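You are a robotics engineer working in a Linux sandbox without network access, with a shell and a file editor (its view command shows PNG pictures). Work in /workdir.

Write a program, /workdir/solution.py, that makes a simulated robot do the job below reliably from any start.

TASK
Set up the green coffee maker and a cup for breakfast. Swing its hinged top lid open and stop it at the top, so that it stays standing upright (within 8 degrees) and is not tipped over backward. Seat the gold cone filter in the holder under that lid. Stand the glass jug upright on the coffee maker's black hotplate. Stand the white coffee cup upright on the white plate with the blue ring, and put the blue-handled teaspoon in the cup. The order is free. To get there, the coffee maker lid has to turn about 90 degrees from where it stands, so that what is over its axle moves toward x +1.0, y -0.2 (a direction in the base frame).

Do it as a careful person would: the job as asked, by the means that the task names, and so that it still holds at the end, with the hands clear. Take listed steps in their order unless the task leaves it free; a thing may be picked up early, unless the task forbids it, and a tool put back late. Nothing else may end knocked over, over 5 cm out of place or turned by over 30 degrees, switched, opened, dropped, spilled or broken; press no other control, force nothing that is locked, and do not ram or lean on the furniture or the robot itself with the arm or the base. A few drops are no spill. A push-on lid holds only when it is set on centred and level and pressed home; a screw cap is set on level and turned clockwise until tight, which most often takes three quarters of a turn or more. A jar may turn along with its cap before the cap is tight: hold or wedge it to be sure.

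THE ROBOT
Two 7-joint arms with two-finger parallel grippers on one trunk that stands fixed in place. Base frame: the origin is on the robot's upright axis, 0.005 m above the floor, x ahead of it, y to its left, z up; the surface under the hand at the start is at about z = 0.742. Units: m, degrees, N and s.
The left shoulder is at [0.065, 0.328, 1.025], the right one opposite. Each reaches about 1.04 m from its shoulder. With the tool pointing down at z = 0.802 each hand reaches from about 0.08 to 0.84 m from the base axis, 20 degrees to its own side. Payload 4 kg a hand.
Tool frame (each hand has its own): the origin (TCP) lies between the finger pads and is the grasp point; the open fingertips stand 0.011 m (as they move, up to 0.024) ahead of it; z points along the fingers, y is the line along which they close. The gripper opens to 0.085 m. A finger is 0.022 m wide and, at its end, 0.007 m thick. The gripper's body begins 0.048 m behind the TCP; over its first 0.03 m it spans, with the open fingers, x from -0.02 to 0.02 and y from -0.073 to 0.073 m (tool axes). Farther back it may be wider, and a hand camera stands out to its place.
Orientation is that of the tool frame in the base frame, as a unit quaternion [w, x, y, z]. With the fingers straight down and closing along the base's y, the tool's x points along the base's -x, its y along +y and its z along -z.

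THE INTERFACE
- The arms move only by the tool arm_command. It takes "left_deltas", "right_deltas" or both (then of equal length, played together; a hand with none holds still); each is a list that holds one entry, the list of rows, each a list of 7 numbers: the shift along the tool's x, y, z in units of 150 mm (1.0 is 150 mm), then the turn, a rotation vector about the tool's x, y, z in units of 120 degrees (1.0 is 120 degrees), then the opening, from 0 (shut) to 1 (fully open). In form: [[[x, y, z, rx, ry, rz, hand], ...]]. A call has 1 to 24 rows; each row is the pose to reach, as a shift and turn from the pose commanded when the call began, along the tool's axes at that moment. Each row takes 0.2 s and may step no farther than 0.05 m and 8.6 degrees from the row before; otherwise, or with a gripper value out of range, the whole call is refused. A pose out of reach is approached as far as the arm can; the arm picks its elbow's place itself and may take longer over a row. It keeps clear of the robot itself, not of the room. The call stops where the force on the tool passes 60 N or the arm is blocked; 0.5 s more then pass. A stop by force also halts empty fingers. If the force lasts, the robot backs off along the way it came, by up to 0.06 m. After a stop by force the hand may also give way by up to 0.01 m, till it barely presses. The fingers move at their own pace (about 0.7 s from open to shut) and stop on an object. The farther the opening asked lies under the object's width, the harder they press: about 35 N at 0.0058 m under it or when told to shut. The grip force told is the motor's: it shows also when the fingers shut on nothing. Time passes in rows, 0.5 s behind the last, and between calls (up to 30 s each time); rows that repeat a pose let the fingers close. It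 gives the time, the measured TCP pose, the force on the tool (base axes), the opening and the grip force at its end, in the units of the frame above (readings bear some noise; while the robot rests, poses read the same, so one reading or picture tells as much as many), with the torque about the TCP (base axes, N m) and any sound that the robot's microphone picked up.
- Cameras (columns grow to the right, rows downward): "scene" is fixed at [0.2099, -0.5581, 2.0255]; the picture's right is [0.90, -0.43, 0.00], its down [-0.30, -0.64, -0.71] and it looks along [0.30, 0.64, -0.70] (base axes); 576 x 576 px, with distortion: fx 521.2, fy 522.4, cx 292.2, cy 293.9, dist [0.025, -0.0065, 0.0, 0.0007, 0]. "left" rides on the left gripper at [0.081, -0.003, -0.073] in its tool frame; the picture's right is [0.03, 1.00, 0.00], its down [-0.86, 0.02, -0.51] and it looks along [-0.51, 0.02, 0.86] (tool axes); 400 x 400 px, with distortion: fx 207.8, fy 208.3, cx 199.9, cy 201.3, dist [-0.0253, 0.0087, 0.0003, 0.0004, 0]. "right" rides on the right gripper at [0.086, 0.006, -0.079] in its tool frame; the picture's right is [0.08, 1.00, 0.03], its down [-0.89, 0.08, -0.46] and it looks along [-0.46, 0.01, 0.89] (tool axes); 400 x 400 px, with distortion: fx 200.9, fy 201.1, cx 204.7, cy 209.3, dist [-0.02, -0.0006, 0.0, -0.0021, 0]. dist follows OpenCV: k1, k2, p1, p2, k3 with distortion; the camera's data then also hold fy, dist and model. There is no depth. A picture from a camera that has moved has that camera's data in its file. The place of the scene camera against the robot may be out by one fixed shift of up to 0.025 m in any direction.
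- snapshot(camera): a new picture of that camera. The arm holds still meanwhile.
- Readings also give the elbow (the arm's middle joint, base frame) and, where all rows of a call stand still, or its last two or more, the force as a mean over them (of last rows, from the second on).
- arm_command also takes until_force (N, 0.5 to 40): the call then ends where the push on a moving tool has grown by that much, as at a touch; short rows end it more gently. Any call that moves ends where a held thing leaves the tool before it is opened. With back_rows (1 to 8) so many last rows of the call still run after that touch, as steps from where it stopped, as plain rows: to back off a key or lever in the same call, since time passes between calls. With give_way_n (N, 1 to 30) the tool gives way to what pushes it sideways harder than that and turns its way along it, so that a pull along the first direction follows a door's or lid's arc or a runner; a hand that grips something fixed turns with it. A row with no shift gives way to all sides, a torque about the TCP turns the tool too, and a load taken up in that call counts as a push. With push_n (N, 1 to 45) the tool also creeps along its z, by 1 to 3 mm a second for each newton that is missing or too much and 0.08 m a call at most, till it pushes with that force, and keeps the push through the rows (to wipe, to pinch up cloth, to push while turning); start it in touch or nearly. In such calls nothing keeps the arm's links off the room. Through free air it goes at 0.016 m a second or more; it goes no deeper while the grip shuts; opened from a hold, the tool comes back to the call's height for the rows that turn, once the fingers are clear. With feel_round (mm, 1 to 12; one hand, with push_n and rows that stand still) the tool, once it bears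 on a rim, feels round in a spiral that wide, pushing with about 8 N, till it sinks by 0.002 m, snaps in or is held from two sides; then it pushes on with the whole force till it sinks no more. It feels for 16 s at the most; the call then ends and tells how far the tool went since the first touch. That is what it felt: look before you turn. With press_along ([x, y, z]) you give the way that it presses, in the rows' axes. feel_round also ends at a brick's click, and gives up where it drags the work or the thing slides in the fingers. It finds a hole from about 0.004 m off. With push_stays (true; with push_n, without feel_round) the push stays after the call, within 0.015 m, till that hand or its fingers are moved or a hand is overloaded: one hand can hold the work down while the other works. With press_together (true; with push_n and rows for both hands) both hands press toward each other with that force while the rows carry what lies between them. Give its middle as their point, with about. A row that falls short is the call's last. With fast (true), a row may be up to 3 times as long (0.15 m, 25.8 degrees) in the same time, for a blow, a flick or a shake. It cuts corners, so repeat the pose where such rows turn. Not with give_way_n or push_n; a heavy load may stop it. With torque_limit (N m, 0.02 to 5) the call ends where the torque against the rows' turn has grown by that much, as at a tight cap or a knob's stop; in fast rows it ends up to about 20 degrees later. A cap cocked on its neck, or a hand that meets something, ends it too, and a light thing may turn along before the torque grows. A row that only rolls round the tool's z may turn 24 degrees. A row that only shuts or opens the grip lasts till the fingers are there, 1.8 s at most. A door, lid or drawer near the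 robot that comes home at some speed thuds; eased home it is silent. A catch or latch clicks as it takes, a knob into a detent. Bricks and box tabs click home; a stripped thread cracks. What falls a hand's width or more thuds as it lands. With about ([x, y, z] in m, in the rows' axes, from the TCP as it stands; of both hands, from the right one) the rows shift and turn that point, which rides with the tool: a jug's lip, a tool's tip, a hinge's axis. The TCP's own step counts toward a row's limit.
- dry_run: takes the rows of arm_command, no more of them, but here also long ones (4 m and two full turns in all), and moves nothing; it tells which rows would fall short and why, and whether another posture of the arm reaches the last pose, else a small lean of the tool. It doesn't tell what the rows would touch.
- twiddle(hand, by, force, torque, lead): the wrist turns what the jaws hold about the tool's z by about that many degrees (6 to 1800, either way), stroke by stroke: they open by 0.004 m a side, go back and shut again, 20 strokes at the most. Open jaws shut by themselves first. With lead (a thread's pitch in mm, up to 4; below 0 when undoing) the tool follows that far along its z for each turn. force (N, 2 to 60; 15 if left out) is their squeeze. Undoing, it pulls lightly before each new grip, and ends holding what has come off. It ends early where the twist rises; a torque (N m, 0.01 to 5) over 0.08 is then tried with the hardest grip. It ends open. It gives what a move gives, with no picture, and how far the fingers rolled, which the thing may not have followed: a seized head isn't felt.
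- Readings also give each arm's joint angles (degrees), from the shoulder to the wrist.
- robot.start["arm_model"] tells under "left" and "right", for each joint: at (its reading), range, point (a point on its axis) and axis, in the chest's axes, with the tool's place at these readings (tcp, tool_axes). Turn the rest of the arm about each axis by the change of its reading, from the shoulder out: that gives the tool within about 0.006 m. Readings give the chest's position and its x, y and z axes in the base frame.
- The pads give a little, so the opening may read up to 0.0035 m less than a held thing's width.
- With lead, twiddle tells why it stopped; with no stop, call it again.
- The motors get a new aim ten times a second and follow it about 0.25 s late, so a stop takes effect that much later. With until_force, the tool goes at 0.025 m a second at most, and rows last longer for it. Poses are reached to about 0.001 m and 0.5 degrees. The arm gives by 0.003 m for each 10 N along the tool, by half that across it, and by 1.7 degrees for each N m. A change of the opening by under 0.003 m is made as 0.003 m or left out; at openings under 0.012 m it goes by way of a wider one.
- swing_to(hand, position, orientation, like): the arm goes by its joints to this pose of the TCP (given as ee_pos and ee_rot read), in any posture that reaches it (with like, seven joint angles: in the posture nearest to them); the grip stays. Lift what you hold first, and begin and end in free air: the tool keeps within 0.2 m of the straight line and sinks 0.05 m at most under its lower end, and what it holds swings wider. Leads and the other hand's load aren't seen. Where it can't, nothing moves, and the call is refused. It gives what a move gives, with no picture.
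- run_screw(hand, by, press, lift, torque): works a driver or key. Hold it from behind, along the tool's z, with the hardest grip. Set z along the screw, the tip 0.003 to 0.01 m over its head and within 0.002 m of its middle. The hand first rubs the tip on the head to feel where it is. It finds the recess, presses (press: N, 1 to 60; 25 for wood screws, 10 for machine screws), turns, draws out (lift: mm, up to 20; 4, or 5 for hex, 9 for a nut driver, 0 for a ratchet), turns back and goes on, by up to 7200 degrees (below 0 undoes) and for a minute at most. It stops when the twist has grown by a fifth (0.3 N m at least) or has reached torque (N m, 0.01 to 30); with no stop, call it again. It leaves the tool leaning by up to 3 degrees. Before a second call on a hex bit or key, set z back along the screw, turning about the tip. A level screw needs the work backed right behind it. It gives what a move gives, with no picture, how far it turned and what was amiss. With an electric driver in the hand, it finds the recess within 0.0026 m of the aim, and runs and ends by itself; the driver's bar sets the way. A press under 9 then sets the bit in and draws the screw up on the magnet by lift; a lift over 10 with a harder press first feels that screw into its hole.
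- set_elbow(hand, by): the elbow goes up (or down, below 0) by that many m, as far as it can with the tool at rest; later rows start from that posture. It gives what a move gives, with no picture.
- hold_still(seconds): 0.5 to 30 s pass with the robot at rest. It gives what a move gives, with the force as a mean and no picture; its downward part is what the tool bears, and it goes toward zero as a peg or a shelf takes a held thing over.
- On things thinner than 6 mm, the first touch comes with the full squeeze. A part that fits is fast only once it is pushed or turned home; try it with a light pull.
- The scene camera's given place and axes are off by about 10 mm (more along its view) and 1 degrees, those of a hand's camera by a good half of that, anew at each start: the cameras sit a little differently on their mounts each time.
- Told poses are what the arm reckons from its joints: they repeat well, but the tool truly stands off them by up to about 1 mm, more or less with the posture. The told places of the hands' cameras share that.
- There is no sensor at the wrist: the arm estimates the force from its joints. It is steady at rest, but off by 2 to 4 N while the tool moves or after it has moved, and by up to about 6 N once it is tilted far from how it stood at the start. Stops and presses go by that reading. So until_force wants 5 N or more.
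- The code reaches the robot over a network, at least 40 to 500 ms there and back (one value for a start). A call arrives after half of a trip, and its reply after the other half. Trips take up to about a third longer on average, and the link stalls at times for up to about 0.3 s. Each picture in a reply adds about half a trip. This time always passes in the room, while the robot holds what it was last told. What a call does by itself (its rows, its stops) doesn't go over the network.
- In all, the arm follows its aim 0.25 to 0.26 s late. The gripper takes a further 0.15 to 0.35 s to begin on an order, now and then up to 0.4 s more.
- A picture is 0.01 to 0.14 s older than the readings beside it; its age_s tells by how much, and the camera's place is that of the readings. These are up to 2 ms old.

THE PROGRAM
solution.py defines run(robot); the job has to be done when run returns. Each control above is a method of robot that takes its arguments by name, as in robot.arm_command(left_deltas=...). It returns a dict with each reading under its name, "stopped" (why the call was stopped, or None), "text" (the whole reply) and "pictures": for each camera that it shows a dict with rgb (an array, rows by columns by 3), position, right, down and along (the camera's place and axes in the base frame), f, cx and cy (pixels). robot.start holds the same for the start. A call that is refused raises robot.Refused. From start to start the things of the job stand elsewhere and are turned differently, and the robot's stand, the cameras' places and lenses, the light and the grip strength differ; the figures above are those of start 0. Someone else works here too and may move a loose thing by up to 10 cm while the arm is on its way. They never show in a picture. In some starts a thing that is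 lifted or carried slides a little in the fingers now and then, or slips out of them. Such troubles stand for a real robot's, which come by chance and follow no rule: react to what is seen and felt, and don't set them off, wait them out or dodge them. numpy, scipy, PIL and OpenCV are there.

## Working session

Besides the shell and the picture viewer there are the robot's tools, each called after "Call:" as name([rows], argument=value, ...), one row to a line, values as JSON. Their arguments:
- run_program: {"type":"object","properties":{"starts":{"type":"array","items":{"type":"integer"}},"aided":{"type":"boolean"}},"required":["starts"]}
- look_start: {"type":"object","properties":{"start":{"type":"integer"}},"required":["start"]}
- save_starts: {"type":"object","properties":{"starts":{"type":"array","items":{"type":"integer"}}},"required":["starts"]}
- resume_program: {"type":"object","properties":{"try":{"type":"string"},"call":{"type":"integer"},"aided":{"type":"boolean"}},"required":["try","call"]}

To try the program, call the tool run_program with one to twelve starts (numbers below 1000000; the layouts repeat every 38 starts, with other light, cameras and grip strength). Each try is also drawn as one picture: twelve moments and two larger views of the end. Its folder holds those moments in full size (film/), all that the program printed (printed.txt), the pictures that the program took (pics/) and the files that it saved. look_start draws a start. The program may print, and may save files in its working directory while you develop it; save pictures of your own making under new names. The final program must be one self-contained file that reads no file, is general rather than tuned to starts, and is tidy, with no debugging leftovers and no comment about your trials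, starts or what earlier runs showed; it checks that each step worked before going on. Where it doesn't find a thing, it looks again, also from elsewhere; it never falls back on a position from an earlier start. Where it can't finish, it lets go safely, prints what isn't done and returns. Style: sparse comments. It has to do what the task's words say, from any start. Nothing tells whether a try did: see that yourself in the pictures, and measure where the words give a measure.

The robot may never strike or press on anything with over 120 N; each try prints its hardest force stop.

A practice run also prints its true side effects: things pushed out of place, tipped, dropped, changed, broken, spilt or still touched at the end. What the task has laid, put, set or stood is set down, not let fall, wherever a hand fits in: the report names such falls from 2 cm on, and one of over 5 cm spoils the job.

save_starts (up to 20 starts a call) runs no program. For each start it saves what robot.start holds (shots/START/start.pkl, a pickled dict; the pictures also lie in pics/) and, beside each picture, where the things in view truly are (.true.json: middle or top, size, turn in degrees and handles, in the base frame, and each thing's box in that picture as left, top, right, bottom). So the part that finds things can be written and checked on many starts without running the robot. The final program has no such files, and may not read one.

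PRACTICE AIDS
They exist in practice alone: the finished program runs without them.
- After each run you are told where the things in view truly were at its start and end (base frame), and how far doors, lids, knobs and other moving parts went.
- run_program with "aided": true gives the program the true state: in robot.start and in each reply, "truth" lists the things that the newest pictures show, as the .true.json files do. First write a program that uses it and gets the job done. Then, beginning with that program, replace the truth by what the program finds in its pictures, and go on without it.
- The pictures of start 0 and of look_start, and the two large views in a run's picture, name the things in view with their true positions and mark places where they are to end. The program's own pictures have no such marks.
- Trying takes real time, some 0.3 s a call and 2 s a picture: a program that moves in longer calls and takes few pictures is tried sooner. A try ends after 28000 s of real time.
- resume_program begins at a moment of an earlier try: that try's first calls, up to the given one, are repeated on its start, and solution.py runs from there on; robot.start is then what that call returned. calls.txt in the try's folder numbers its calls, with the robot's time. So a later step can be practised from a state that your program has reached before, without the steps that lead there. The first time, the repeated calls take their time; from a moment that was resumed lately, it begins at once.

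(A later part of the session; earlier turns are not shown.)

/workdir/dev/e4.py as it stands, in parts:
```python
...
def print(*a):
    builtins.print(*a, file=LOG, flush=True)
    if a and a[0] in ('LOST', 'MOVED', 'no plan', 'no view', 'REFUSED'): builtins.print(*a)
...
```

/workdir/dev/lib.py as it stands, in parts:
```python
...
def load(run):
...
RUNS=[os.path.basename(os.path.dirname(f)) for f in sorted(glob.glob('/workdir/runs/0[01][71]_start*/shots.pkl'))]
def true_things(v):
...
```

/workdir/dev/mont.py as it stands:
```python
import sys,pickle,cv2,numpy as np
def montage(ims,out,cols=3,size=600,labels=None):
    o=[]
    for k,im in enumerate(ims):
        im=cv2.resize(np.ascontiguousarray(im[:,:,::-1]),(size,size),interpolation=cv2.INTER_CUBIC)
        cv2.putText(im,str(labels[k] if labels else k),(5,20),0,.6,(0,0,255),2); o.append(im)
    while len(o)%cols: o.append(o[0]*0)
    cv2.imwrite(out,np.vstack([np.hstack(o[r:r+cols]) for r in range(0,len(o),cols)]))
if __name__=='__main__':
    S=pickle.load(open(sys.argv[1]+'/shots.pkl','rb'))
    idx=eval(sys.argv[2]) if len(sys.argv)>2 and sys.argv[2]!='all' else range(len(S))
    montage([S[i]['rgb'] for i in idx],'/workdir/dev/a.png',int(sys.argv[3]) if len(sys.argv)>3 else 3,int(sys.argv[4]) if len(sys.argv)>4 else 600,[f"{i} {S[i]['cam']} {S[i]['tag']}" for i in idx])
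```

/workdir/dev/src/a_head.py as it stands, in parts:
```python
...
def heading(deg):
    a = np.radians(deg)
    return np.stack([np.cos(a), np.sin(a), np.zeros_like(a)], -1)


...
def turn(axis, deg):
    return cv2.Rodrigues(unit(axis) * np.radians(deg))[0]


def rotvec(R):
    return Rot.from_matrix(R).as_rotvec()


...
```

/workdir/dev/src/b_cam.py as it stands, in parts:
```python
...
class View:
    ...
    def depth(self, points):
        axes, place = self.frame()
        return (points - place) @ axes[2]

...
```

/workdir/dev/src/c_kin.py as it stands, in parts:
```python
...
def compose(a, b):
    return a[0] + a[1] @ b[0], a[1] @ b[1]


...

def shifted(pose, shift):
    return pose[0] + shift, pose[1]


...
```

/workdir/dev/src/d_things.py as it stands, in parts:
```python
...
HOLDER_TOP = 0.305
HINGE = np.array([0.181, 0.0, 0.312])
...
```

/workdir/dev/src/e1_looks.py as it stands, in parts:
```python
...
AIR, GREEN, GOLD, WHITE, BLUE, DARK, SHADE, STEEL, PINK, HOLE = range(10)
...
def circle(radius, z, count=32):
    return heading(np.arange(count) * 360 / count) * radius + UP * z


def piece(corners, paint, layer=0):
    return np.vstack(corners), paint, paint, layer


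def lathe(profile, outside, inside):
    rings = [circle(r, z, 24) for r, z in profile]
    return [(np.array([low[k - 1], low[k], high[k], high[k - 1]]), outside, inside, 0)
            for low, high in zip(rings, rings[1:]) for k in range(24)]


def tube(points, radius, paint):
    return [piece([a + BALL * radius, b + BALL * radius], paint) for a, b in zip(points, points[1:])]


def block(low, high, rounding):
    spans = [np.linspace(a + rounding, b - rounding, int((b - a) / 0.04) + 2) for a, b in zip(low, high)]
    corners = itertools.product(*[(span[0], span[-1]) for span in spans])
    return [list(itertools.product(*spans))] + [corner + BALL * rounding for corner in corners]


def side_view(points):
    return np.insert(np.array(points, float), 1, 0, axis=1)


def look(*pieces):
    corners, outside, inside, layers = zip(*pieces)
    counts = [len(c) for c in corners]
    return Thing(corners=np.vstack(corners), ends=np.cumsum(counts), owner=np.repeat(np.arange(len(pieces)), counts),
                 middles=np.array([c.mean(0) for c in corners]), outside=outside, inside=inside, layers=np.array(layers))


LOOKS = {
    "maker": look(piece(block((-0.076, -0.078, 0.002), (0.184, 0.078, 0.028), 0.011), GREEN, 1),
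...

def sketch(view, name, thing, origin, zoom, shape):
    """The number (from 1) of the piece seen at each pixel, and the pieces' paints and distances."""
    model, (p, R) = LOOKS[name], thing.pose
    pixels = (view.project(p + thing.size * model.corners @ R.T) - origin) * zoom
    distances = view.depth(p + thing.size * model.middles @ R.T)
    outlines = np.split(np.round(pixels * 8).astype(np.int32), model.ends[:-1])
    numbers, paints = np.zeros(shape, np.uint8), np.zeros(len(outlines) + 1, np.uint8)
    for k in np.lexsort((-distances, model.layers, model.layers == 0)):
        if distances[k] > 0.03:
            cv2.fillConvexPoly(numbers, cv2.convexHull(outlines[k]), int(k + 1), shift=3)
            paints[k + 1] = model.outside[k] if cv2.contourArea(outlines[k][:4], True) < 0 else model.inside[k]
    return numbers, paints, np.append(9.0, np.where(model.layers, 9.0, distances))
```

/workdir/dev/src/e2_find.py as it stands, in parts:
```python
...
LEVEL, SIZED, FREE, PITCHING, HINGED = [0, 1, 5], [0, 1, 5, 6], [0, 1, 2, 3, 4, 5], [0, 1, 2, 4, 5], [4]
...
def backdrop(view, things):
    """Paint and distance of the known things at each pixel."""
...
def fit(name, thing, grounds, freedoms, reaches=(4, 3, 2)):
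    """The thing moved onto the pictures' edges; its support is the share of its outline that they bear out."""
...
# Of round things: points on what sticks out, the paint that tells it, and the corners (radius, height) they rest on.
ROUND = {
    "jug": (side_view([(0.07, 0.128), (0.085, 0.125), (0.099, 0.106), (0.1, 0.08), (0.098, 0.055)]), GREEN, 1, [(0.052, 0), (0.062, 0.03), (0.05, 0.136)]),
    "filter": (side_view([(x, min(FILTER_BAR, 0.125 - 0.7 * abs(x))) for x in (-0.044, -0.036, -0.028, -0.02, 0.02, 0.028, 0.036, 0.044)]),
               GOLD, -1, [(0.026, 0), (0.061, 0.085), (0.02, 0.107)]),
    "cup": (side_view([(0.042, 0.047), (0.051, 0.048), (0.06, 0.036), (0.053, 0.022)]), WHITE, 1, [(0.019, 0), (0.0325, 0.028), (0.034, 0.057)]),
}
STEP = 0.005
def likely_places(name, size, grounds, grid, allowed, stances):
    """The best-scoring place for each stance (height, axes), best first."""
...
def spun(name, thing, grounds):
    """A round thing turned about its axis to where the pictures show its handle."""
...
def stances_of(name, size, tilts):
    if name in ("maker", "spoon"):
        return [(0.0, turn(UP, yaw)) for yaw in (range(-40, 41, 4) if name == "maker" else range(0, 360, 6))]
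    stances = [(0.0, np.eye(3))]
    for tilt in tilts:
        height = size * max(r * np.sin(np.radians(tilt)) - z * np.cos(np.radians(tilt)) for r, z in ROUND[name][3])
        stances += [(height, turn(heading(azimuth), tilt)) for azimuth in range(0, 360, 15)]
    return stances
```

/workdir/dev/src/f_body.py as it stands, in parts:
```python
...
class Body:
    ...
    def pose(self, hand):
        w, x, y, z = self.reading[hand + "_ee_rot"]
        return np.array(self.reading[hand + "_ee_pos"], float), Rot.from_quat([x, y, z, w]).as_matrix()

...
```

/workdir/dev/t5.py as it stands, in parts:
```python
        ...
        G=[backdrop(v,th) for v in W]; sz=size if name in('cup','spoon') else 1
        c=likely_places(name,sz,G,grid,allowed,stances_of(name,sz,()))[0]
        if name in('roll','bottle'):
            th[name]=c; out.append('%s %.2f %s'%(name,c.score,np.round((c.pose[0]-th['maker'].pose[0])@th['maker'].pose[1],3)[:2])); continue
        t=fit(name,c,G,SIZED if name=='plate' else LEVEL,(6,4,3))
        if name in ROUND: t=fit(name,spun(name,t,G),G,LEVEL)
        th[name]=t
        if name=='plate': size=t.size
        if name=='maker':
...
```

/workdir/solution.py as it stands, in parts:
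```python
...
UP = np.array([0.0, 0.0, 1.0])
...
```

```bash
cd /workdir/dev; python - <<'E'
s=open('src/e1_looks.py').read()
a=s.index('LOOKS = {'); b=s.index('def sketch')
s=s[:a]+'''JUG_HANDLE = side_view([(0.061, 0.125), (0.075, 0.129), (0.089, 0.123), (0.097, 0.106), (0.098, 0.085), (0.097, 0.065), (0.097, 0.046)])
CUP_HANDLE = side_view([(0.037, 0.046), (0.044, 0.047), (0.051, 0.046), (0.058, 0.036), (0.053, 0.022), (0.033, 0.017)])
FILTER_HANDLE = side_view([(-0.057, 0.09), (-0.043, 0.098), (-0.03, 0.1055), (-0.018, 0.1055),
                           (0.018, 0.1055), (0.03, 0.1055), (0.043, 0.098), (0.057, 0.09)])
LOOKS = {
    "maker": look(piece(block((-0.076, -0.08, 0.002), (0.18, 0.08, 0.029), 0.011), GREEN, 1), piece([circle(0.055, 0.032)], DARK, 2),
                  piece(block((0.07, -0.075, 0.02), (0.162, 0.075, HOLDER_TOP), 0.008), GREEN),
                  *lathe([(0.062, 0.19), (0.073, 0.253), (0.082, HOLDER_TOP)], GREEN, GREEN)),
    "lid": look(piece([circle(0.082, z) - HINGE for z in (0.307, 0.318)] + block((-0.18, -0.079, -0.004), (-0.004, 0.079, 0.009), 0.006), GREEN),
                piece(block((-0.278, -0.025, -0.004), (-0.26, 0.025, 0.004), 0.002), GREEN)),
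    "jug": look(*lathe([(0.05, 0.11), (0.052, 0.1365), (0.049, 0.1365)], GREEN, GREEN), *tube(JUG_HANDLE, 0.012, GREEN)),
    "filter": look(*lathe([(0.001, 0), (0.025, 0), (0.05, 0.07), (0.057, 0.091)], GOLD, GOLD),
                   *lathe([(0.062, 0.086), (0.0625, 0.0895), (0.057, 0.091)], DARK, DARK), *tube(FILTER_HANDLE, 0.0037, DARK)),
    "cup": look(*lathe([(0.001, 0), (0.018, 0), (0.0275, 0.016), (0.031, 0.03), (0.033, 0.0435)], WHITE, SHADE),
                *lathe([(0.033, 0.0435), (0.033, 0.0465)], BLUE, SHADE),
                *lathe([(0.033, 0.0465), (0.035, 0.056), (0.0305, 0.057)], WHITE, SHADE), *tube(CUP_HANDLE, 0.0042, WHITE)),
    "plate": look(piece([circle(0.092, 0.0205), circle(0.092, 0.0185), circle(0.05, 0)], WHITE, 1),
                  piece([circle(0.086, 0.019)], BLUE, 2), piece([circle(0.0795, 0.0178)], WHITE, 3)),
    "spoon": look(piece(block((-0.069, -0.0065, 0.0005), (-0.001, 0.0065, 0.006), 0.002), BLUE),
                  piece([circle(1, 0.008) * [0.0215, 0.0147, 1] + [0.047, 0, 0], circle(0.007, 0) + [0.048, 0, 0]], STEEL)),
    "roll": look(piece([circle(0.052, 0), circle(0.052, 0.215)], WHITE)),
    "bottle": look(piece([circle(0.033, 0), circle(0.033, 0.11), circle(0.01, 0.192)], BLUE)),
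}


'''+s[b:]
open('src/e1_looks.py','w').write(s)
s=open('src/e2_find.py').read()
a=s.index('ROUND = {'); b=s.index('STEP = ')
s=s[:a]+'''ROUND = {
    "jug": (JUG_HANDLE[1:], GREEN, 1, [(0.052, 0), (0.062, 0.03), (0.05, 0.136)]),
    "filter": (FILTER_HANDLE[1:-1], GOLD, -1, [(0.026, 0), (0.061, 0.088), (0.02, 0.108)]),
    "cup": (CUP_HANDLE[1:-1], WHITE, 1, [(0.019, 0), (0.0315, 0.028), (0.034, 0.057)]),
}
'''+s[b:]
s+='''

def search(name, size, grounds, grid, allowed, tilts=()):
    """The best-supported of the likely places, standing upright or tipped by one of the tilts."""
    candidates = []
    for place in likely_places(name, size, grounds, grid, allowed, stances_of(name, size, tilts)):
        if len(candidates) < 5 and all(differs(place.pose, other.pose, 0.02, 25) for other in candidates):
            candidates.append(place)
    if name in ("roll", "bottle"):
        return Thing(**vars(candidates[0]), support=candidates[0].score, seen=99)
    found = []
    for place in candidates:
        if place.score > 0.7 * candidates[0].score or not found:
            freedoms = SIZED if name == "plate" else FREE if tilts else LEVEL
            thing = fit(name, spun(name, place, grounds) if name in ROUND else place, grounds, freedoms, (6, 4, 3))
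            found.append(fit(name, spun(name, thing, grounds), grounds, freedoms) if name in ROUND else thing)
            found[-1].score = place.score
    return max(found, key=lambda thing: thing.support)
'''
s=s.replace('turn(heading(azimuth), tilt))','turn(UP, azimuth) @ turn([0, 1, 0], tilt))')
open('src/e2_find.py','w').write(s)
s=open('src/c_kin.py').read()
s=s.replace('''def shifted(''','''def differs(a, b, distance, degrees):
    return np.linalg.norm(a[0] - b[0]) > distance or np.degrees(np.linalg.norm(rotvec(a[1].T @ b[1]))) > degrees


def shifted(''')
open('src/c_kin.py','w').write(s)
s=open('t5.py').read()
a=s.index("        c=likely"); b=s.index("        if name in('roll'")
s=s[:a]+"        c=t=search(name,sz,G,grid,allowed)\n"+s[b:]
a=s.index("        t=fit("); b=s.index("        th[name]=t\n")
s=s[:a]+s[b:]
s=s.replace("(name,c.score,np.round(","(name[0],c.score,np.round(")
open('t5.py','w').write(s)
E
export OMP_NUM_THREADS=1 OPENBLAS_NUM_THREADS=1; (python t5.py 0 > s1.txt 2>&1 & python t5.py 1 > s2.txt 2>&1; wait); cat s1.txt s2.txt | sed 's/0\././g'
cat > t8.py <<'E'
from lib import *
import sys
R={}
rng=np.random.default_rng(0)
for r in RUNS:
    V,z=load(r)
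    for v in V[3:]:
        w=v.tag.split()
        if len(w)!=2 and v.tag!='end': continue
        for n in ([w[1]]+{'cup':['plate'],'spoon':['cup']}.get(w[1],[])*(w[0]=='over') if len(w)==2 else ['jug','filter','cup','spoon','lid']):
            th=true_things(v)
            if n not in th: continue
            t=th.pop(n); g=[backdrop(v,th)]
            fr=HINGED if n=='lid' else LEVEL if w[0] in('hover','left','end') or n!=w[1] else FREE if n=='cup' else PITCHING
            f=fit(n,t,g,fr)
            if f.seen<25: continue
            d=Thing(pose=compose(t.pose,(np.zeros(3),turn([0,1,0],rng.choice([-8,8])))) if n=='lid' else shifted(t.pose,heading(rng.uniform(0,360))*rng.uniform(.02,.06)),size=t.size); f2=fit(n,d,g,fr)
            near=v.depth(t.pose[0])<.3
            R.setdefault((n,v.tag,'scene' if v.cam=='scene' else 'near' if near else 'far'),[]).append((f.support,f2.support*differs(f2.pose,f.pose,.005,3 if n=='lid' else 999),np.linalg.norm(f.pose[0]-t.pose[0])*1000,np.degrees(np.linalg.norm(rotvec(f.pose[1].T@t.pose[1]))),f.seen))
for k,x in sorted(R.items()):
    x=np.array(x); print(*k,len(x),'sup %.2f %.2f'%(x[:,0].min(),np.median(x[:,0])),'wrong %.2f %.2f'%(np.median(x[:,1]),x[:,1].max()),'mm %.1f %.1f'%(np.median(x[:,2]),x[:,2].max()),'deg %.1f %.1f'%(np.median(x[:,3]),x[:,3].max()),'n',int(np.median(x[:,4])))
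E
python t8.py
```

```text
1 10 M .74/.58 -2.4,1.5 -0 | b .89 [ .259 -.255] | r .85 [ .23  -.153] | P .90/.92 .1,1.1 -8 | J .69/.92 -1.0,.5 0 | F .57/.66 -.1,.7 1 | C .62/.66 -1.0,.8 1 | S .84/.92 -.6,2.1 -1 2s
30 10 M .74/.57 -2.2,-.2 1 | b .89 [ .204 -.268] | r .85 [ .194 -.152] | P .91/.93 -.6,-.0 -2 | J .73/.88 -.1,-.2 1 | F .58/.77 -1.0,-.2 -0 | C .57/.65 -.7,-.2 -0 | S .92/.94 -.3,.2 -1 2s
6 10 M .77/.55 -1.2,-.6 1 | b .89 [ .192 -.265] | r .82 [ .237 -.167] | P .85/.87 -.6,.2 -3 | J .74/.88 -.3,-.5 -0 | F .59/.78 -.3,.2 -1 | C .50/.76 -1.2,-.5 -0 | S .82/.85 -1.1,-.2 -1 2s
11 11 M .74/.62 -1.4,1.0 0 | b .91 [ .173 -.257] | r .84 [ .226 -.165] | P .85/.85 -.8,.3 1 | J .72/.86 -1.1,.3 0 | F .75/.83 -.2,.4 0 | C .51/.73 -.7,.4 0 | S .86/.86 -.3,.7 1 2s
18 11 M .74/.65 -1.6,-.2 1 | b .91 [ .206 -.269] | r .79 [ .238 -.165] | P .87/.86 -.7,.2 -4 | J .76/.89 -1.1,.9 -0 | F .73/.80 -.7,-.3 -0 | C .45/.72 -1.4,-.1 -1 | S .85/.78 .4,2.0 -0 2s
25 11 M .73/.63 -.8,.4 0 | b .91 [ .205 -.272] | r .79 [ .22  -.172] | P .90/.92 -.1,.6 -4 | J .73/.91 -.4,.8 -0 | F .65/.73 .0,.5 0 | C .62/.73 -.9,.2 -0 | S .86/.89 -.3,.7 0 2s
32 11 M .75/.60 -1.4,.8 0 | b .91 [ .149 -.268] | r .65 [ .258 -.138] | P .87/.81 -.6,.3 -2 | J .75/.89 -1.0,.1 1 | F .60/.68 -.6,-.2 -1 | C .49/.76 -1.1,.9 0 | S .84/.87 -.3,.8 -0 2s
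7 11 M .74/.69 -.1,.1 0 | b .91 [ .161 -.273] | r .82 [ .239 -.21 ] | P .79/.81 .2,.1 -2 | J .76/.88 1.1,.9 0 | F .64/.81 .4,-.0 0 | C .57/.71 1.0,-.2 -0 | S .85/.83 .4,.8 1 2s
21 10 M .75/.59 -1.2,1.4 0 | b .89 [ .186 -.257] | r .82 [ .25  -.164] | P .88/.84 -.2,.3 -3 | J .72/.89 -.6,.2 0 | F .62/.78 .7,.6 -1 | C .56/.68 -.7,.3 1 | S .87/.92 .2,.9 1 2s
4 10 M .74/.66 -1.3,.6 0 | b .89 [ .208 -.267] | r .68 [ .26  -.135] | P .81/.84 -.5,-.0 0 | J .74/.89 -.2,-.0 -0 | F .62/.78 -.1,-.5 -0 | C .58/.75 -.3,-.2 -0 | S .62/.74 .3,-.2 1 2s
9 10 M .74/.64 -.0,1.4 0 | b .91 [ .145 -.252] | r .70 [ .221 -.154] | P .81/.81 .9,.5 -2 | J .72/.83 .4,.5 -0 | F .71/.76 .6,.9 -0 | C .57/.75 -1.0,1.3 -1 | S .71/.89 66.3,13.3 180 2s
14 11 M .79/.60 -.6,-.0 1 | b .91 [ .174 -.27 ] | r .87 [ .211 -.169] | P .88/.88 .0,-.1 -2 | J .71/.86 -.6,.7 0 | F .68/.81 -.1,-.2 -1 | C .57/.70 -1.1,-.2 -1 | S .90/.90 -1.1,.3 -1 2s
2 11 M .77/.64 -.6,1.1 0 | b .91 [ .166 -.255] | r .82 [ .22  -.152] | P .79/.86 .1,1.0 -1 | J .71/.84 -.6,.7 -0 | F .74/.84 -.3,-.2 0 | C .54/.75 .4,-.3 -0 | S .86/.87 .0,.1 -1 2s
28 11 M .78/.64 -.7,1.1 0 | b .55 [ .253 -.248] | r .88 [ .239 -.134] | P .89/.91 .4,.9 -6 | J .70/.89 -.0,1.2 -1 | F .67/.81 .7,1.0 1 | C .66/.78 .5,.3 2 | S .86/.86 .2,.4 0 2s
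5 11 M .75/.61 -2.1,1.2 0 | b .91 [ .208 -.268] | r .79 [ .184 -.153] | P .71/.72 -.9,-.3 -1 | J .76/.88 -1.4,.5 -1 | F .60/.66 -.8,.3 -0 | C .52/.70 -.9,.6 2 | S .82/.88 -.9,.4 -0 2s
8 11 M .81/.62 -1.2,1.5 1 | b .91 [ .198 -.271] | r .66 [ .259 -.184] | P .87/.87 .3,.2 -3 | J .77/.87 -.9,.8 -0 | F .67/.76 1.4,-.8 0 | C .56/.72 .4,.5 -0 | S .89/.91 .5,.6 -1 2s
cup down cup near 14 sup 0.38 0.72 wrong 0.15 0.28 mm 7.9 15.5 deg 7.7 9.8 n 219
cup end far 28 sup 0.22 0.43 wrong 0.19 0.33 mm 2.1 8.9 deg 2.8 13.3 n 92
cup end scene 14 sup 0.47 0.57 wrong 0.21 0.47 mm 1.2 3.5 deg 2.1 9.9 n 104
cup hover cup near 17 sup 0.70 0.81 wrong 0.05 0.16 mm 0.9 2.5 deg 0.4 0.7 n 243
cup left cup near 15 sup 0.31 0.53 wrong 0.11 0.21 mm 1.4 4.3 deg 1.2 5.0 n 241
cup lift cup near 15 sup 0.35 0.66 wrong 0.08 0.49 mm 10.2 18.0 deg 8.1 15.6 n 227
cup over cup far 12 sup 0.28 0.48 wrong 0.15 0.40 mm 2.4 8.3 deg 7.0 17.0 n 37
cup over cup near 14 sup 0.40 0.73 wrong 0.10 0.20 mm 10.5 12.8 deg 8.1 9.2 n 221
cup over spoon far 14 sup 0.30 0.45 wrong 0.17 0.32 mm 1.4 5.9 deg 3.0 14.4 n 92
cup over spoon near 11 sup 0.14 0.43 wrong 0.10 0.21 mm 1.8 7.4 deg 1.7 13.0 n 254
filter down filter near 14 sup 0.81 0.89 wrong 0.14 0.74 mm 6.8 10.8 deg 7.1 9.9 n 205
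filter end far 23 sup 0.50 0.69 wrong 0.16 0.61 mm 2.7 8.3 deg 1.9 4.9 n 58
filter end scene 14 sup 0.59 0.81 wrong 0.13 0.61 mm 1.8 9.8 deg 0.5 2.4 n 121
filter hover filter near 16 sup 0.82 0.89 wrong 0.10 0.35 mm 1.0 3.0 deg 0.4 1.0 n 276
filter left filter near 15 sup 0.79 0.88 wrong 0.12 0.37 mm 1.1 2.8 deg 0.5 0.9 n 269
filter lift filter near 15 sup 0.86 0.94 wrong 0.12 0.67 mm 2.5 13.1 deg 2.0 11.8 n 257
filter over filter far 3 sup 0.85 0.88 wrong 0.16 0.38 mm 1.6 2.0 deg 3.7 8.6 n 38
filter over filter near 14 sup 0.69 0.85 wrong 0.12 0.23 mm 3.7 7.7 deg 2.5 5.4 n 256
jug down jug far 1 sup 0.89 0.89 wrong 0.90 0.90 mm 4.9 4.9 deg 2.5 2.5 n 61
jug down jug near 23 sup 0.61 0.83 wrong 0.09 0.36 mm 5.4 10.6 deg 2.6 6.4 n 99
jug end far 28 sup 0.47 0.70 wrong 0.28 0.44 mm 2.0 4.8 deg 0.8 4.1 n 74
jug end scene 13 sup 0.61 0.73 wrong 0.24 0.45 mm 2.6 5.4 deg 0.5 2.1 n 49
jug hover jug far 17 sup 0.83 0.91 wrong 0.07 0.18 mm 1.0 1.9 deg 0.3 0.7 n 261
jug hover jug near 10 sup 0.90 0.97 wrong 0.04 0.17 mm 0.5 1.5 deg 0.3 0.9 n 433
jug left jug far 14 sup 0.48 0.59 wrong 0.22 0.38 mm 2.0 4.2 deg 0.3 1.0 n 169
jug left jug near 10 sup 0.52 0.96 wrong 0.05 0.21 mm 0.8 2.0 deg 0.2 0.7 n 424
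jug lift jug near 25 sup 0.73 0.95 wrong 0.08 0.37 mm 1.7 6.2 deg 1.4 4.9 n 292
jug over jug far 23 sup 0.57 0.89 wrong 0.28 0.90 mm 7.8 17.1 deg 1.9 4.3 n 84
jug over jug near 23 sup 0.68 0.84 wrong 0.14 0.36 mm 2.9 8.2 deg 1.7 7.3 n 310
lid end far 8 sup 0.63 0.71 wrong 0.33 0.68 mm 0.0 0.0 deg 8.3 16.2 n 33
lid end scene 14 sup 0.37 0.74 wrong 0.00 0.00 mm 0.0 0.0 deg 0.2 2.1 n 148
lid hover lid far 15 sup 0.31 0.66 wrong 0.24 0.48 mm 0.0 0.0 deg 0.1 0.5 n 160
lid left lid far 7 sup 0.65 0.72 wrong 0.71 0.78 mm 0.0 0.0 deg 7.7 21.8 n 41
lid left lid near 15 sup 0.25 0.40 wrong 0.00 0.33 mm 0.0 0.0 deg 0.6 10.2 n 120
lid left lid scene 15 sup 0.28 0.73 wrong 0.00 0.36 mm 0.0 0.0 deg 0.2 0.8 n 148
plate over cup far 15 sup 0.56 0.91 wrong 0.15 0.32 mm 0.4 2.7 deg 0.4 1.3 n 149
plate over cup near 15 sup 0.00 0.84 wrong 0.08 0.20 mm 0.8 3.1 deg 0.6 2.5 n 459
spoon hover spoon near 14 sup 0.72 0.89 wrong 0.02 0.31 mm 1.2 3.3 deg 0.6 1.3 n 136
spoon lift spoon near 13 sup 0.60 0.89 wrong 0.03 0.22 mm 2.2 5.3 deg 3.7 6.5 n 140
```

```bash
cd /workdir/dev && ls -la . src && wc -l src/* && cat src/a_head.py src/b_cam.py src/c_kin.py
```

```text
.:
total 55772
drwxr-xr-x 3 agent agent     4096 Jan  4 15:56 .
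drwxr-xr-x 7 agent agent     4096 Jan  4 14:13 ..
-rw-r--r-- 1 agent agent 37603814 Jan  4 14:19 V4.pkl
-rw-r--r-- 1 agent agent  2969686 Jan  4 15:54 a.png
-rw-r--r-- 1 agent agent  3907379 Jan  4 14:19 b.png
-rw-r--r-- 1 agent agent     3190 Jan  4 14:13 base0.py
-rw-r--r-- 1 agent agent     1054 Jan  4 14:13 e1.py
-rw-r--r-- 1 agent agent     1783 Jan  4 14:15 e2.py
-rw-r--r-- 1 agent agent      939 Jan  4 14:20 e3.py
-rw-r--r-- 1 agent agent     6200 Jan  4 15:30 e4.py
-rw-r--r-- 1 agent agent      883 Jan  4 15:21 e5.py
-rw-r--r-- 1 agent agent      848 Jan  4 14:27 fitik.py
-rw-r--r-- 1 agent agent     3046 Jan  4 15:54 lib.py
-rw-r--r-- 1 agent agent  4165868 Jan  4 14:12 m0.png
-rw-r--r-- 1 agent agent  4169095 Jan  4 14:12 m12.png
-rw-r--r-- 1 agent agent  4174184 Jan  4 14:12 m24.png
-rw-r--r-- 1 agent agent      812 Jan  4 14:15 mont.py
-rw-r--r-- 1 agent agent     1685 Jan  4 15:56 s1.txt
-rw-r--r-- 1 agent agent     1676 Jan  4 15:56 s2.txt
-rw-r--r-- 1 agent agent     2692 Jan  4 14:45 sim.py
drwxr-xr-x 2 agent agent     4096 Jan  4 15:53 src
-rw-r--r-- 1 agent agent      744 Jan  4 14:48 t1.py
-rw-r--r-- 1 agent agent      266 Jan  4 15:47 t2.py
-rw-r--r-- 1 agent agent     1721 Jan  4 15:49 t3.py
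-rw-r--r-- 1 agent agent     1765 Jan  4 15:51 t4.py
-rw-r--r-- 1 agent agent     1301 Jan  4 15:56 t5.py
-rw-r--r-- 1 agent agent      310 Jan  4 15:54 t6.py
-rw-r--r-- 1 agent agent     2860 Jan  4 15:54 t7.py
-rw-r--r-- 1 agent agent     1444 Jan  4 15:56 t8.py
-rw-r--r-- 1 agent agent      298 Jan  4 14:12 tr.py
-rw-r--r-- 1 agent agent     1350 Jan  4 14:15 vis.py

src:
total 76
drwxr-xr-x 2 agent agent  4096 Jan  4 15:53 .
drwxr-xr-x 3 agent agent  4096 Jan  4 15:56 ..
-rw-r--r-- 1 agent agent  1370 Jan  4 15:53 a_head.py
-rw-r--r-- 1 agent agent  7147 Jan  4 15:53 b_cam.py
-rw-r--r-- 1 agent agent  6560 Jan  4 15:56 c_kin.py
-rw-r--r-- 1 agent agent  3515 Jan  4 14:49 d_things.py
-rw-r--r-- 1 agent agent  4970 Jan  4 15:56 e1_looks.py
-rw-r--r-- 1 agent agent 12763 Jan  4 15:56 e2_find.py
-rw-r--r-- 1 agent agent 10161 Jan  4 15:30 f_body.py
-rw-r--r-- 1 agent agent  6065 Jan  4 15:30 g_plans.py
   59 src/a_head.py
  158 src/b_cam.py
  157 src/c_kin.py
   73 src/d_things.py
   82 src/e1_looks.py
  219 src/e2_find.py
  196 src/f_body.py
  129 src/g_plans.py
 1073 total
"""Sets up the coffee maker (lid, filter, jug) and a cup with a spoon on the plate."""
import functools
import itertools
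from types import SimpleNamespace as Thing

import cv2
import numpy as np
from scipy.optimize import least_squares
from scipy.spatial import cKDTree
from scipy.spatial.transform import Rotation as Rot

UP = np.array([0.0, 0.0, 1.0])
HANDS = ("left", "right")
FULL_OPEN = 0.085


class Failed(Exception):
    pass


def unit(v):
    return np.asarray(v, float) / np.linalg.norm(v)


def heading(deg):
    a = np.radians(deg)
    return np.stack([np.cos(a), np.sin(a), np.zeros_like(a)], -1)


def bearing(v):
    return float(np.degrees(np.arctan2(v[1], v[0])))


def wrap(deg, period=360.0):
    return (deg + period / 2) % period - period / 2


def at(xy, z):
    return np.array([xy[0], xy[1], z])


def apart(a, b):
    return float(np.hypot(a[0] - b[0], a[1] - b[1]))


def turn(axis, deg):
    return cv2.Rodrigues(unit(axis) * np.radians(deg))[0]


def rotvec(R):
    return Rot.from_matrix(R).as_rotvec()


def tool_frame(azimuth, lean, roll=0.0):
    """Fingers lean from straight down toward the azimuth; without roll the camera is on top."""
    h = heading(azimuth)
    s, c = np.sin(np.radians(lean)), np.cos(np.radians(lean))
    z, x = h * s - UP * c, h * c + UP * s
    return np.column_stack([x, np.cross(z, x), z]) @ turn(UP, roll)


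# ---------------------------------------------------------------- cameras

class View:
    """A picture; all views of one camera share its mount correction (turn, shift) and its tint."""

    def __init__(self, picture, camera):
        self.camera, self.maps = camera, None
        self.rgb = np.asarray(picture["rgb"], np.float32)
        self.told_axes = np.array([picture[k] for k in ("right", "down", "along")], float)
        self.told_place = np.array(picture["position"], float)
        self.focal = np.array([picture["f"], picture.get("fy", picture["f"])])
        self.middle = np.array([picture["cx"], picture["cy"]])
        self.dist = np.array(picture.get("dist", np.zeros(5)), float)
        self.clear = np.ones(self.rgb.shape[:2], np.uint8)

    def hide_balls(self, balls):
        for pixel, depth, radius in zip(self.project(balls[:, :3]), self.depth(balls[:, :3]), balls[:, 3]):
            if depth > 0.08:
                cv2.circle(self.clear, pixel.astype(int).tolist(), int(radius * self.focal[0] / depth) + 2, 0, -1)

    def hide_fingers(self, tool, width):
        p, R = tool
        tip, gap = fingertip(width), width / 2
        for side in (-1, 1):
            pad = itertools.product((-0.017, 0.017), (gap - 0.007, gap + 0.02), (tip + 0.004, tip - 0.045))
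            link = itertools.product((-0.024, 0.024), (gap - 0.012, gap + 0.045), (tip - 0.036, -0.06))
            for corners in (pad, link):
                pixels = self.project(p + (np.array(list(corners)) * [1, side, 1]) @ R.T)
                cv2.fillConvexPoly(self.clear, cv2.convexHull(pixels.astype(np.int32)), 0)

    def frame(self):
        mount = self.camera.mount
        return cv2.Rodrigues(mount[:3])[0] @ self.told_axes, self.told_place + mount[3:] @ self.told_axes

    @property
    def place(self):
        return self.frame()[1]

    def depth(self, points):
        axes, place = self.frame()
        return (points - place) @ axes[2]

    def distort(self, x, y):
        k1, k2, p1, p2, k3 = self.dist
        r = np.minimum(x * x + y * y, 3.0)
        gain = 1 + r * (k1 + r * (k2 + r * k3))
        return np.stack([x * gain + 2 * p1 * x * y + p2 * (r + 2 * x * x),
                         y * gain + p1 * (r + 2 * y * y) + 2 * p2 * x * y], -1)

    def project(self, points):
        axes, place = self.frame()
        q = (points - place) @ axes.T
        depth = np.maximum(q[..., 2], 1e-4)
        x, y = np.clip(q[..., 0] / depth, -9, 9), np.clip(q[..., 1] / depth, -9, 9)
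        return self.distort(x, y) * self.focal + self.middle

    def rays(self, pixels):
        seen = (pixels - self.middle) / self.focal
        true = seen.copy()
        for _ in range(4):
            true += seen - self.distort(true[..., 0], true[..., 1])
        return np.concatenate([true, np.ones_like(true[..., :1])], -1) @ self.frame()[0]

    def on_level(self, pixels, z):
        rays, place = self.rays(pixels), self.place
        return place + rays * (z - place[2]) / rays[..., 2:]

    def sample(self, points, image=None):
        """Colours at a 2-D array of points, and whether each is in view."""
        pixels = self.project(points).astype(np.float32)
        image = self.rgb if image is None else image
        colours = cv2.remap(image, pixels, None, cv2.INTER_LINEAR, borderMode=cv2.BORDER_REPLICATE)
        return colours, cv2.remap(self.clear, pixels, None, cv2.INTER_NEAREST) > 0


def fingertip(width):
    """How far the fingertips stand ahead of the TCP."""
    return float(np.interp(width, [0, 0.02, 0.04, 0.06, 0.075, 0.085], [0.024, 0.0235, 0.0215, 0.018, 0.0143, 0.011]))


def level_grid(x_range, y_range, z, step):
    x, y = np.meshgrid(np.arange(*x_range, step), np.arange(*y_range, step))
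    return np.stack([x, y, np.full_like(x, z)], -1)


def blur(image, sigma):
    return cv2.GaussianBlur(image, (0, 0), sigma)


def texture_matches(views, z, reach):
    """Pairs of pixels that show the same bit of the speckled worktop."""
    step, half = 0.002, 12
    grid = level_grid((0.2, 0.95), (-0.42, 0.5), z, step)
    maps = []
    for view in views:
        rgb, clear = view.sample(grid)
        grey = np.log(rgb.mean(-1) + 10)
        band = blur(grey, 0.8) - blur(grey, 3.5)
        rough = blur(np.abs(band), 2.5)
        speckled = (clear & (rough > 0.02) & (rough < 0.2)).astype(np.float32)
        maps.append((band / (rough + 0.03) * clear, cv2.blur(speckled, (2 * half, 2 * half)) > 0.9))
    edge = half + reach
    spots = list(itertools.product(range(edge, grid.shape[0] - edge, 14), range(edge, grid.shape[1] - edge, 14)))
    matches = []
    for i, j in itertools.combinations(range(len(views)), 2):
        (a, good_a), (b, good_b) = maps[i], maps[j]
        here, shifts = [], []
        for r, c in spots:
            if not (good_a[r, c] and good_b[r, c]):
                continue
            fit = cv2.matchTemplate(b[r - edge:r + edge + 1, c - edge:c + edge + 1],
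                                    a[r - half:r + half + 1, c - half:c + half + 1], cv2.TM_CCOEFF_NORMED)
            _, best, _, (x, y) = cv2.minMaxLoc(fit)
            if best < 0.6 or min(x, y) == 0 or max(x, y) == 2 * reach:
                continue
            shift = [x - reach + peak_offset(*fit[y, x - 1:x + 2]), y - reach + peak_offset(*fit[y - 1:y + 2, x]), 0]
            fit[max(y - 3, 0):y + 4, max(x - 3, 0):x + 4] = 0
            if fit.max() < best - 0.25:
                here.append(grid[r, c])
                shifts.append(shift)
        if len(here) >= 4:
            here = np.array(here)
            matches.append((views[i], views[j], views[i].project(here), views[j].project(here + np.array(shifts) * step)))
    return matches


def peak_offset(before, peak, after):
    return 0.5 * (after - before) / np.maximum(2 * peak - before - after, 1e-9)


def calibrate(views, z):
    """Corrects the cameras' mounts so that all views agree on the worktop; returns its height."""
    cameras = list({view.camera.name: view.camera for view in views}.values())
    mounts = [camera.mount for camera in cameras]
    spread = np.tile([0.012] * 3 + [0.006] * 3, len(mounts))
    for reach in (24, 6):
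        matches = texture_matches(views, z, reach)
        if sum(len(m[2]) for m in matches) < 60:
            raise Failed("the worktop is not made out")

        def misfit(x):
            for k, mount in enumerate(mounts):
                mount[:] = x[6 * k:6 * k + 6]
            gaps = [(a.on_level(pa, x[-1]) - b.on_level(pb, x[-1]))[:, :2].ravel() for a, b, pa, pb in matches]
            gaps = np.concatenate(gaps) / 0.0007
            return np.concatenate([np.sign(gaps) * np.sqrt(np.log1p(gaps ** 2)), x[:-1] / spread])

        x = least_squares(misfit, np.append(np.concatenate(mounts), z), x_scale=0.01, max_nfev=40).x
        misfit(x)
        z = x[-1]
    for camera in cameras:
        colours = [pick(blur(view.rgb, 2), pixels) for a, b, pa, pb in matches for view, pixels in ((a, pa), (b, pb)) if view.camera is camera]
        camera.tint = np.median(np.log(np.vstack(colours) + 8), 0) if colours else None
    for view in views:
        view.maps = None
    return z


# ---------------------------------------------------------------- arm and room models

def between(start, poses, step, degrees):
    """Poses in small steps from start through all the given ones."""
    path = []
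    for (p0, R0), (p1, R1) in zip([start] + poses, poses):
        swing = rotvec(R0.T @ R1)
        count = int(max(np.linalg.norm(p1 - p0) / step, np.degrees(np.linalg.norm(swing)) / degrees)) + 1
        path += [(p0 + (p1 - p0) * t, R0 @ cv2.Rodrigues(swing * t)[0]) for t in np.arange(1, count + 1) / count]
    return path


def compose(a, b):
    return a[0] + a[1] @ b[0], a[1] @ b[1]


def inverse(a):
    return -a[1].T @ a[0], a[1].T


def differs(a, b, distance, degrees):
    return np.linalg.norm(a[0] - b[0]) > distance or np.degrees(np.linalg.norm(rotvec(a[1].T @ b[1]))) > degrees


def shifted(pose, shift):
    return pose[0] + shift, pose[1]


def backed(pose, distance):
    return shifted(pose, -distance * pose[1][:, 2])


class Arm:
    SEEDS = np.radians([[0, -10, 0, 100, 0, 60, 0], [45, -30, 35, 105, 0, 55, 10], [100, -45, 75, 95, 10, 70, 50],
                        [-40, 35, -60, 80, 10, 60, 40], [-30, 20, 0, 70, 0, 50, 0], [-45, -25, -40, 105, 0, 55, -30],
                        [0, 5, 0, 90, 120, -70, -90], [0, 5, 0, 90, -120, -70, 90]])

    def __init__(self, model, chest, chest_axes):
        to_base = np.array(chest_axes, float).T
        self.home = np.radians(model["at"])
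        self.limits = np.radians(model["range"])
        self.points = chest + np.array(model["point"]) @ to_base.T
        self.axes = np.array([unit(to_base @ a) for a in model["axis"]])
        self.links = np.diff(np.vstack([self.points, chest + to_base @ model["tcp"]]), axis=0)
        self.tool_axes = Rot.from_matrix(to_base @ np.array(model["tool_axes"]).T).as_matrix()

    def forward(self, q):
        """Tool pose, joint places and joint axes."""
        R, p = np.eye(3), self.points[0]
        joints, axes = np.empty((7, 3)), np.empty((7, 3))
        for i, change in enumerate(self.axes * (q - self.home)[:, None]):
            joints[i], axes[i] = p, R @ self.axes[i]
            R = R @ cv2.Rodrigues(change)[0]
            p = p + R @ self.links[i]
        return (p, R @ self.tool_axes), joints, axes

    def settle(self, q, pose, rounds):
        """Least joint motion from q to the pose, as the arm's own controller goes."""
        for _ in range(rounds):
            (p, R), joints, axes = self.forward(q)
            error = np.concatenate([pose[0] - p, cv2.Rodrigues(pose[1] @ R.T)[0].ravel()])
            if np.abs(error).max() < 3e-4:
                return q
            J = np.hstack([np.cross(axes, p - joints), axes]).T
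            change = J.T @ np.linalg.solve(J @ J.T + 1e-5 * np.eye(6), error)
            q = q + change / max(1.0, np.abs(change).max() / 0.5)
        return None

    def slack(self, q):
        """Degrees left to the nearest joint limit, counting a nearly straight elbow as one."""
        return np.degrees(min((q - self.limits[:, 0]).min(), (self.limits[:, 1] - q).min(), q[3] - 0.3))

    def may_reach(self, pose):
        return 0.26 < np.linalg.norm(backed(pose, 0.31)[0] - self.points[1]) < 0.725

    def postures(self, pose, near):
        found = []
        for seed in [near, *self.SEEDS]:
            q = self.settle(seed, pose, 25)
            if q is not None:
                q = wrap(q, 2 * np.pi)
                if self.slack(q) > 6 and all(np.abs(q - other).max() > 0.25 for other in found):
                    found.append(q)
        return sorted(found, key=lambda q: np.linalg.norm(q - near) - 0.04 * min(self.slack(q), 30))

    def follow(self, q, poses):
        """The postures on a straight way through the poses, or None if the arm cannot keep to it."""
        track = [q]
        for pose in between(self.forward(q)[0], poses, 0.02, 5):
            q = self.settle(q, pose, 6)
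            if q is None or self.slack(q) < min(5, self.slack(track[0]) - 1) or np.abs(q - track[-1]).max() > 0.3:
                return None
            track.append(q)
        return track


def hand_balls(width):
    """Balls (x, y, z, radius) that cover the hand in the tool frame; the pads come first."""
    tip, gap = fingertip(width), width / 2
    balls = [(x, side * (gap + 0.004), tip - back, 0.004)
             for side in (-1, 1) for x in (-0.007, 0.007) for back in (0.004, 0.017, 0.03)]
    for side in (-1, 1):
        balls += [(0, side * (gap + 0.012), tip - 0.047, 0.017), (0, side * (0.035 + 0.6 * gap), -0.042, 0.016),
                  (0, side * (0.053 + 0.2 * gap), -0.066, 0.015), (0, side * (0.04 + 0.45 * gap), -0.088, 0.016),
                  (0, side * 0.018, -0.068, 0.022), (0.064, side * 0.03, -0.161, 0.021)]
    balls += [(0, 0, -0.1, 0.033), (0, 0, -0.13, 0.042), (0, 0, -0.17, 0.042), (0, 0, -0.21, 0.044),
              (0, 0, -0.26, 0.055), (0, 0, -0.31, 0.07), (0.085, 0, -0.102, 0.026), (0.055, 0, -0.118, 0.013),
              (-0.043, 0, -0.099, 0.02), (-0.043, 0, -0.115, 0.02)]
    return np.array(balls)


PADS = 12


def placed(balls, pose):
    return np.column_stack([pose[0] + balls[:, :3] @ pose[1].T, balls[:, 3]])


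def link_balls(joints):
    t = np.linspace(0.2, 1, 6)[:, None]
    centres = np.vstack([joints[1] + (joints[3] - joints[1]) * t, joints[3] + (joints[5] - joints[3]) * t])
    return np.column_stack([centres, np.full(len(centres), 0.068)])


def box(pose, low, high):
    middle, half = (np.array(high) + low) / 2, (np.array(high) - low) / 2

    def distance(points):
        out = np.abs((points - pose[0]) @ pose[1] - middle) - half
        return np.linalg.norm(np.maximum(out, 0), axis=1) + np.minimum(out.max(1), 0)
    return distance


def cone(pose, low, high, low_radius, high_radius):
    def distance(points):
        x, y, z = ((points - pose[0]) @ pose[1]).T
        side = np.hypot(x, y) - np.interp(z, [low, high], [low_radius, high_radius])
        end = np.maximum(low - z, z - high)
        return np.hypot(np.maximum(side, 0), np.maximum(end, 0)) + np.minimum(np.maximum(side, end), 0)
    return distance


def ring(pose, z, radius, thickness):
    def distance(points):
        local = (points - pose[0]) @ pose[1]
        return np.hypot(np.hypot(local[:, 0], local[:, 1]) - radius, local[:, 2] - z) - thickness
    return distance


def cloud(balls):
    return lambda points: (np.linalg.norm(points[:, None] - balls[:, :3], axis=2) - balls[:, 3]).min(1)


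def clearance(balls, solids):
    return min((solid(balls[:, :3]) - balls[:, 3]).min() for solid in solids)
```

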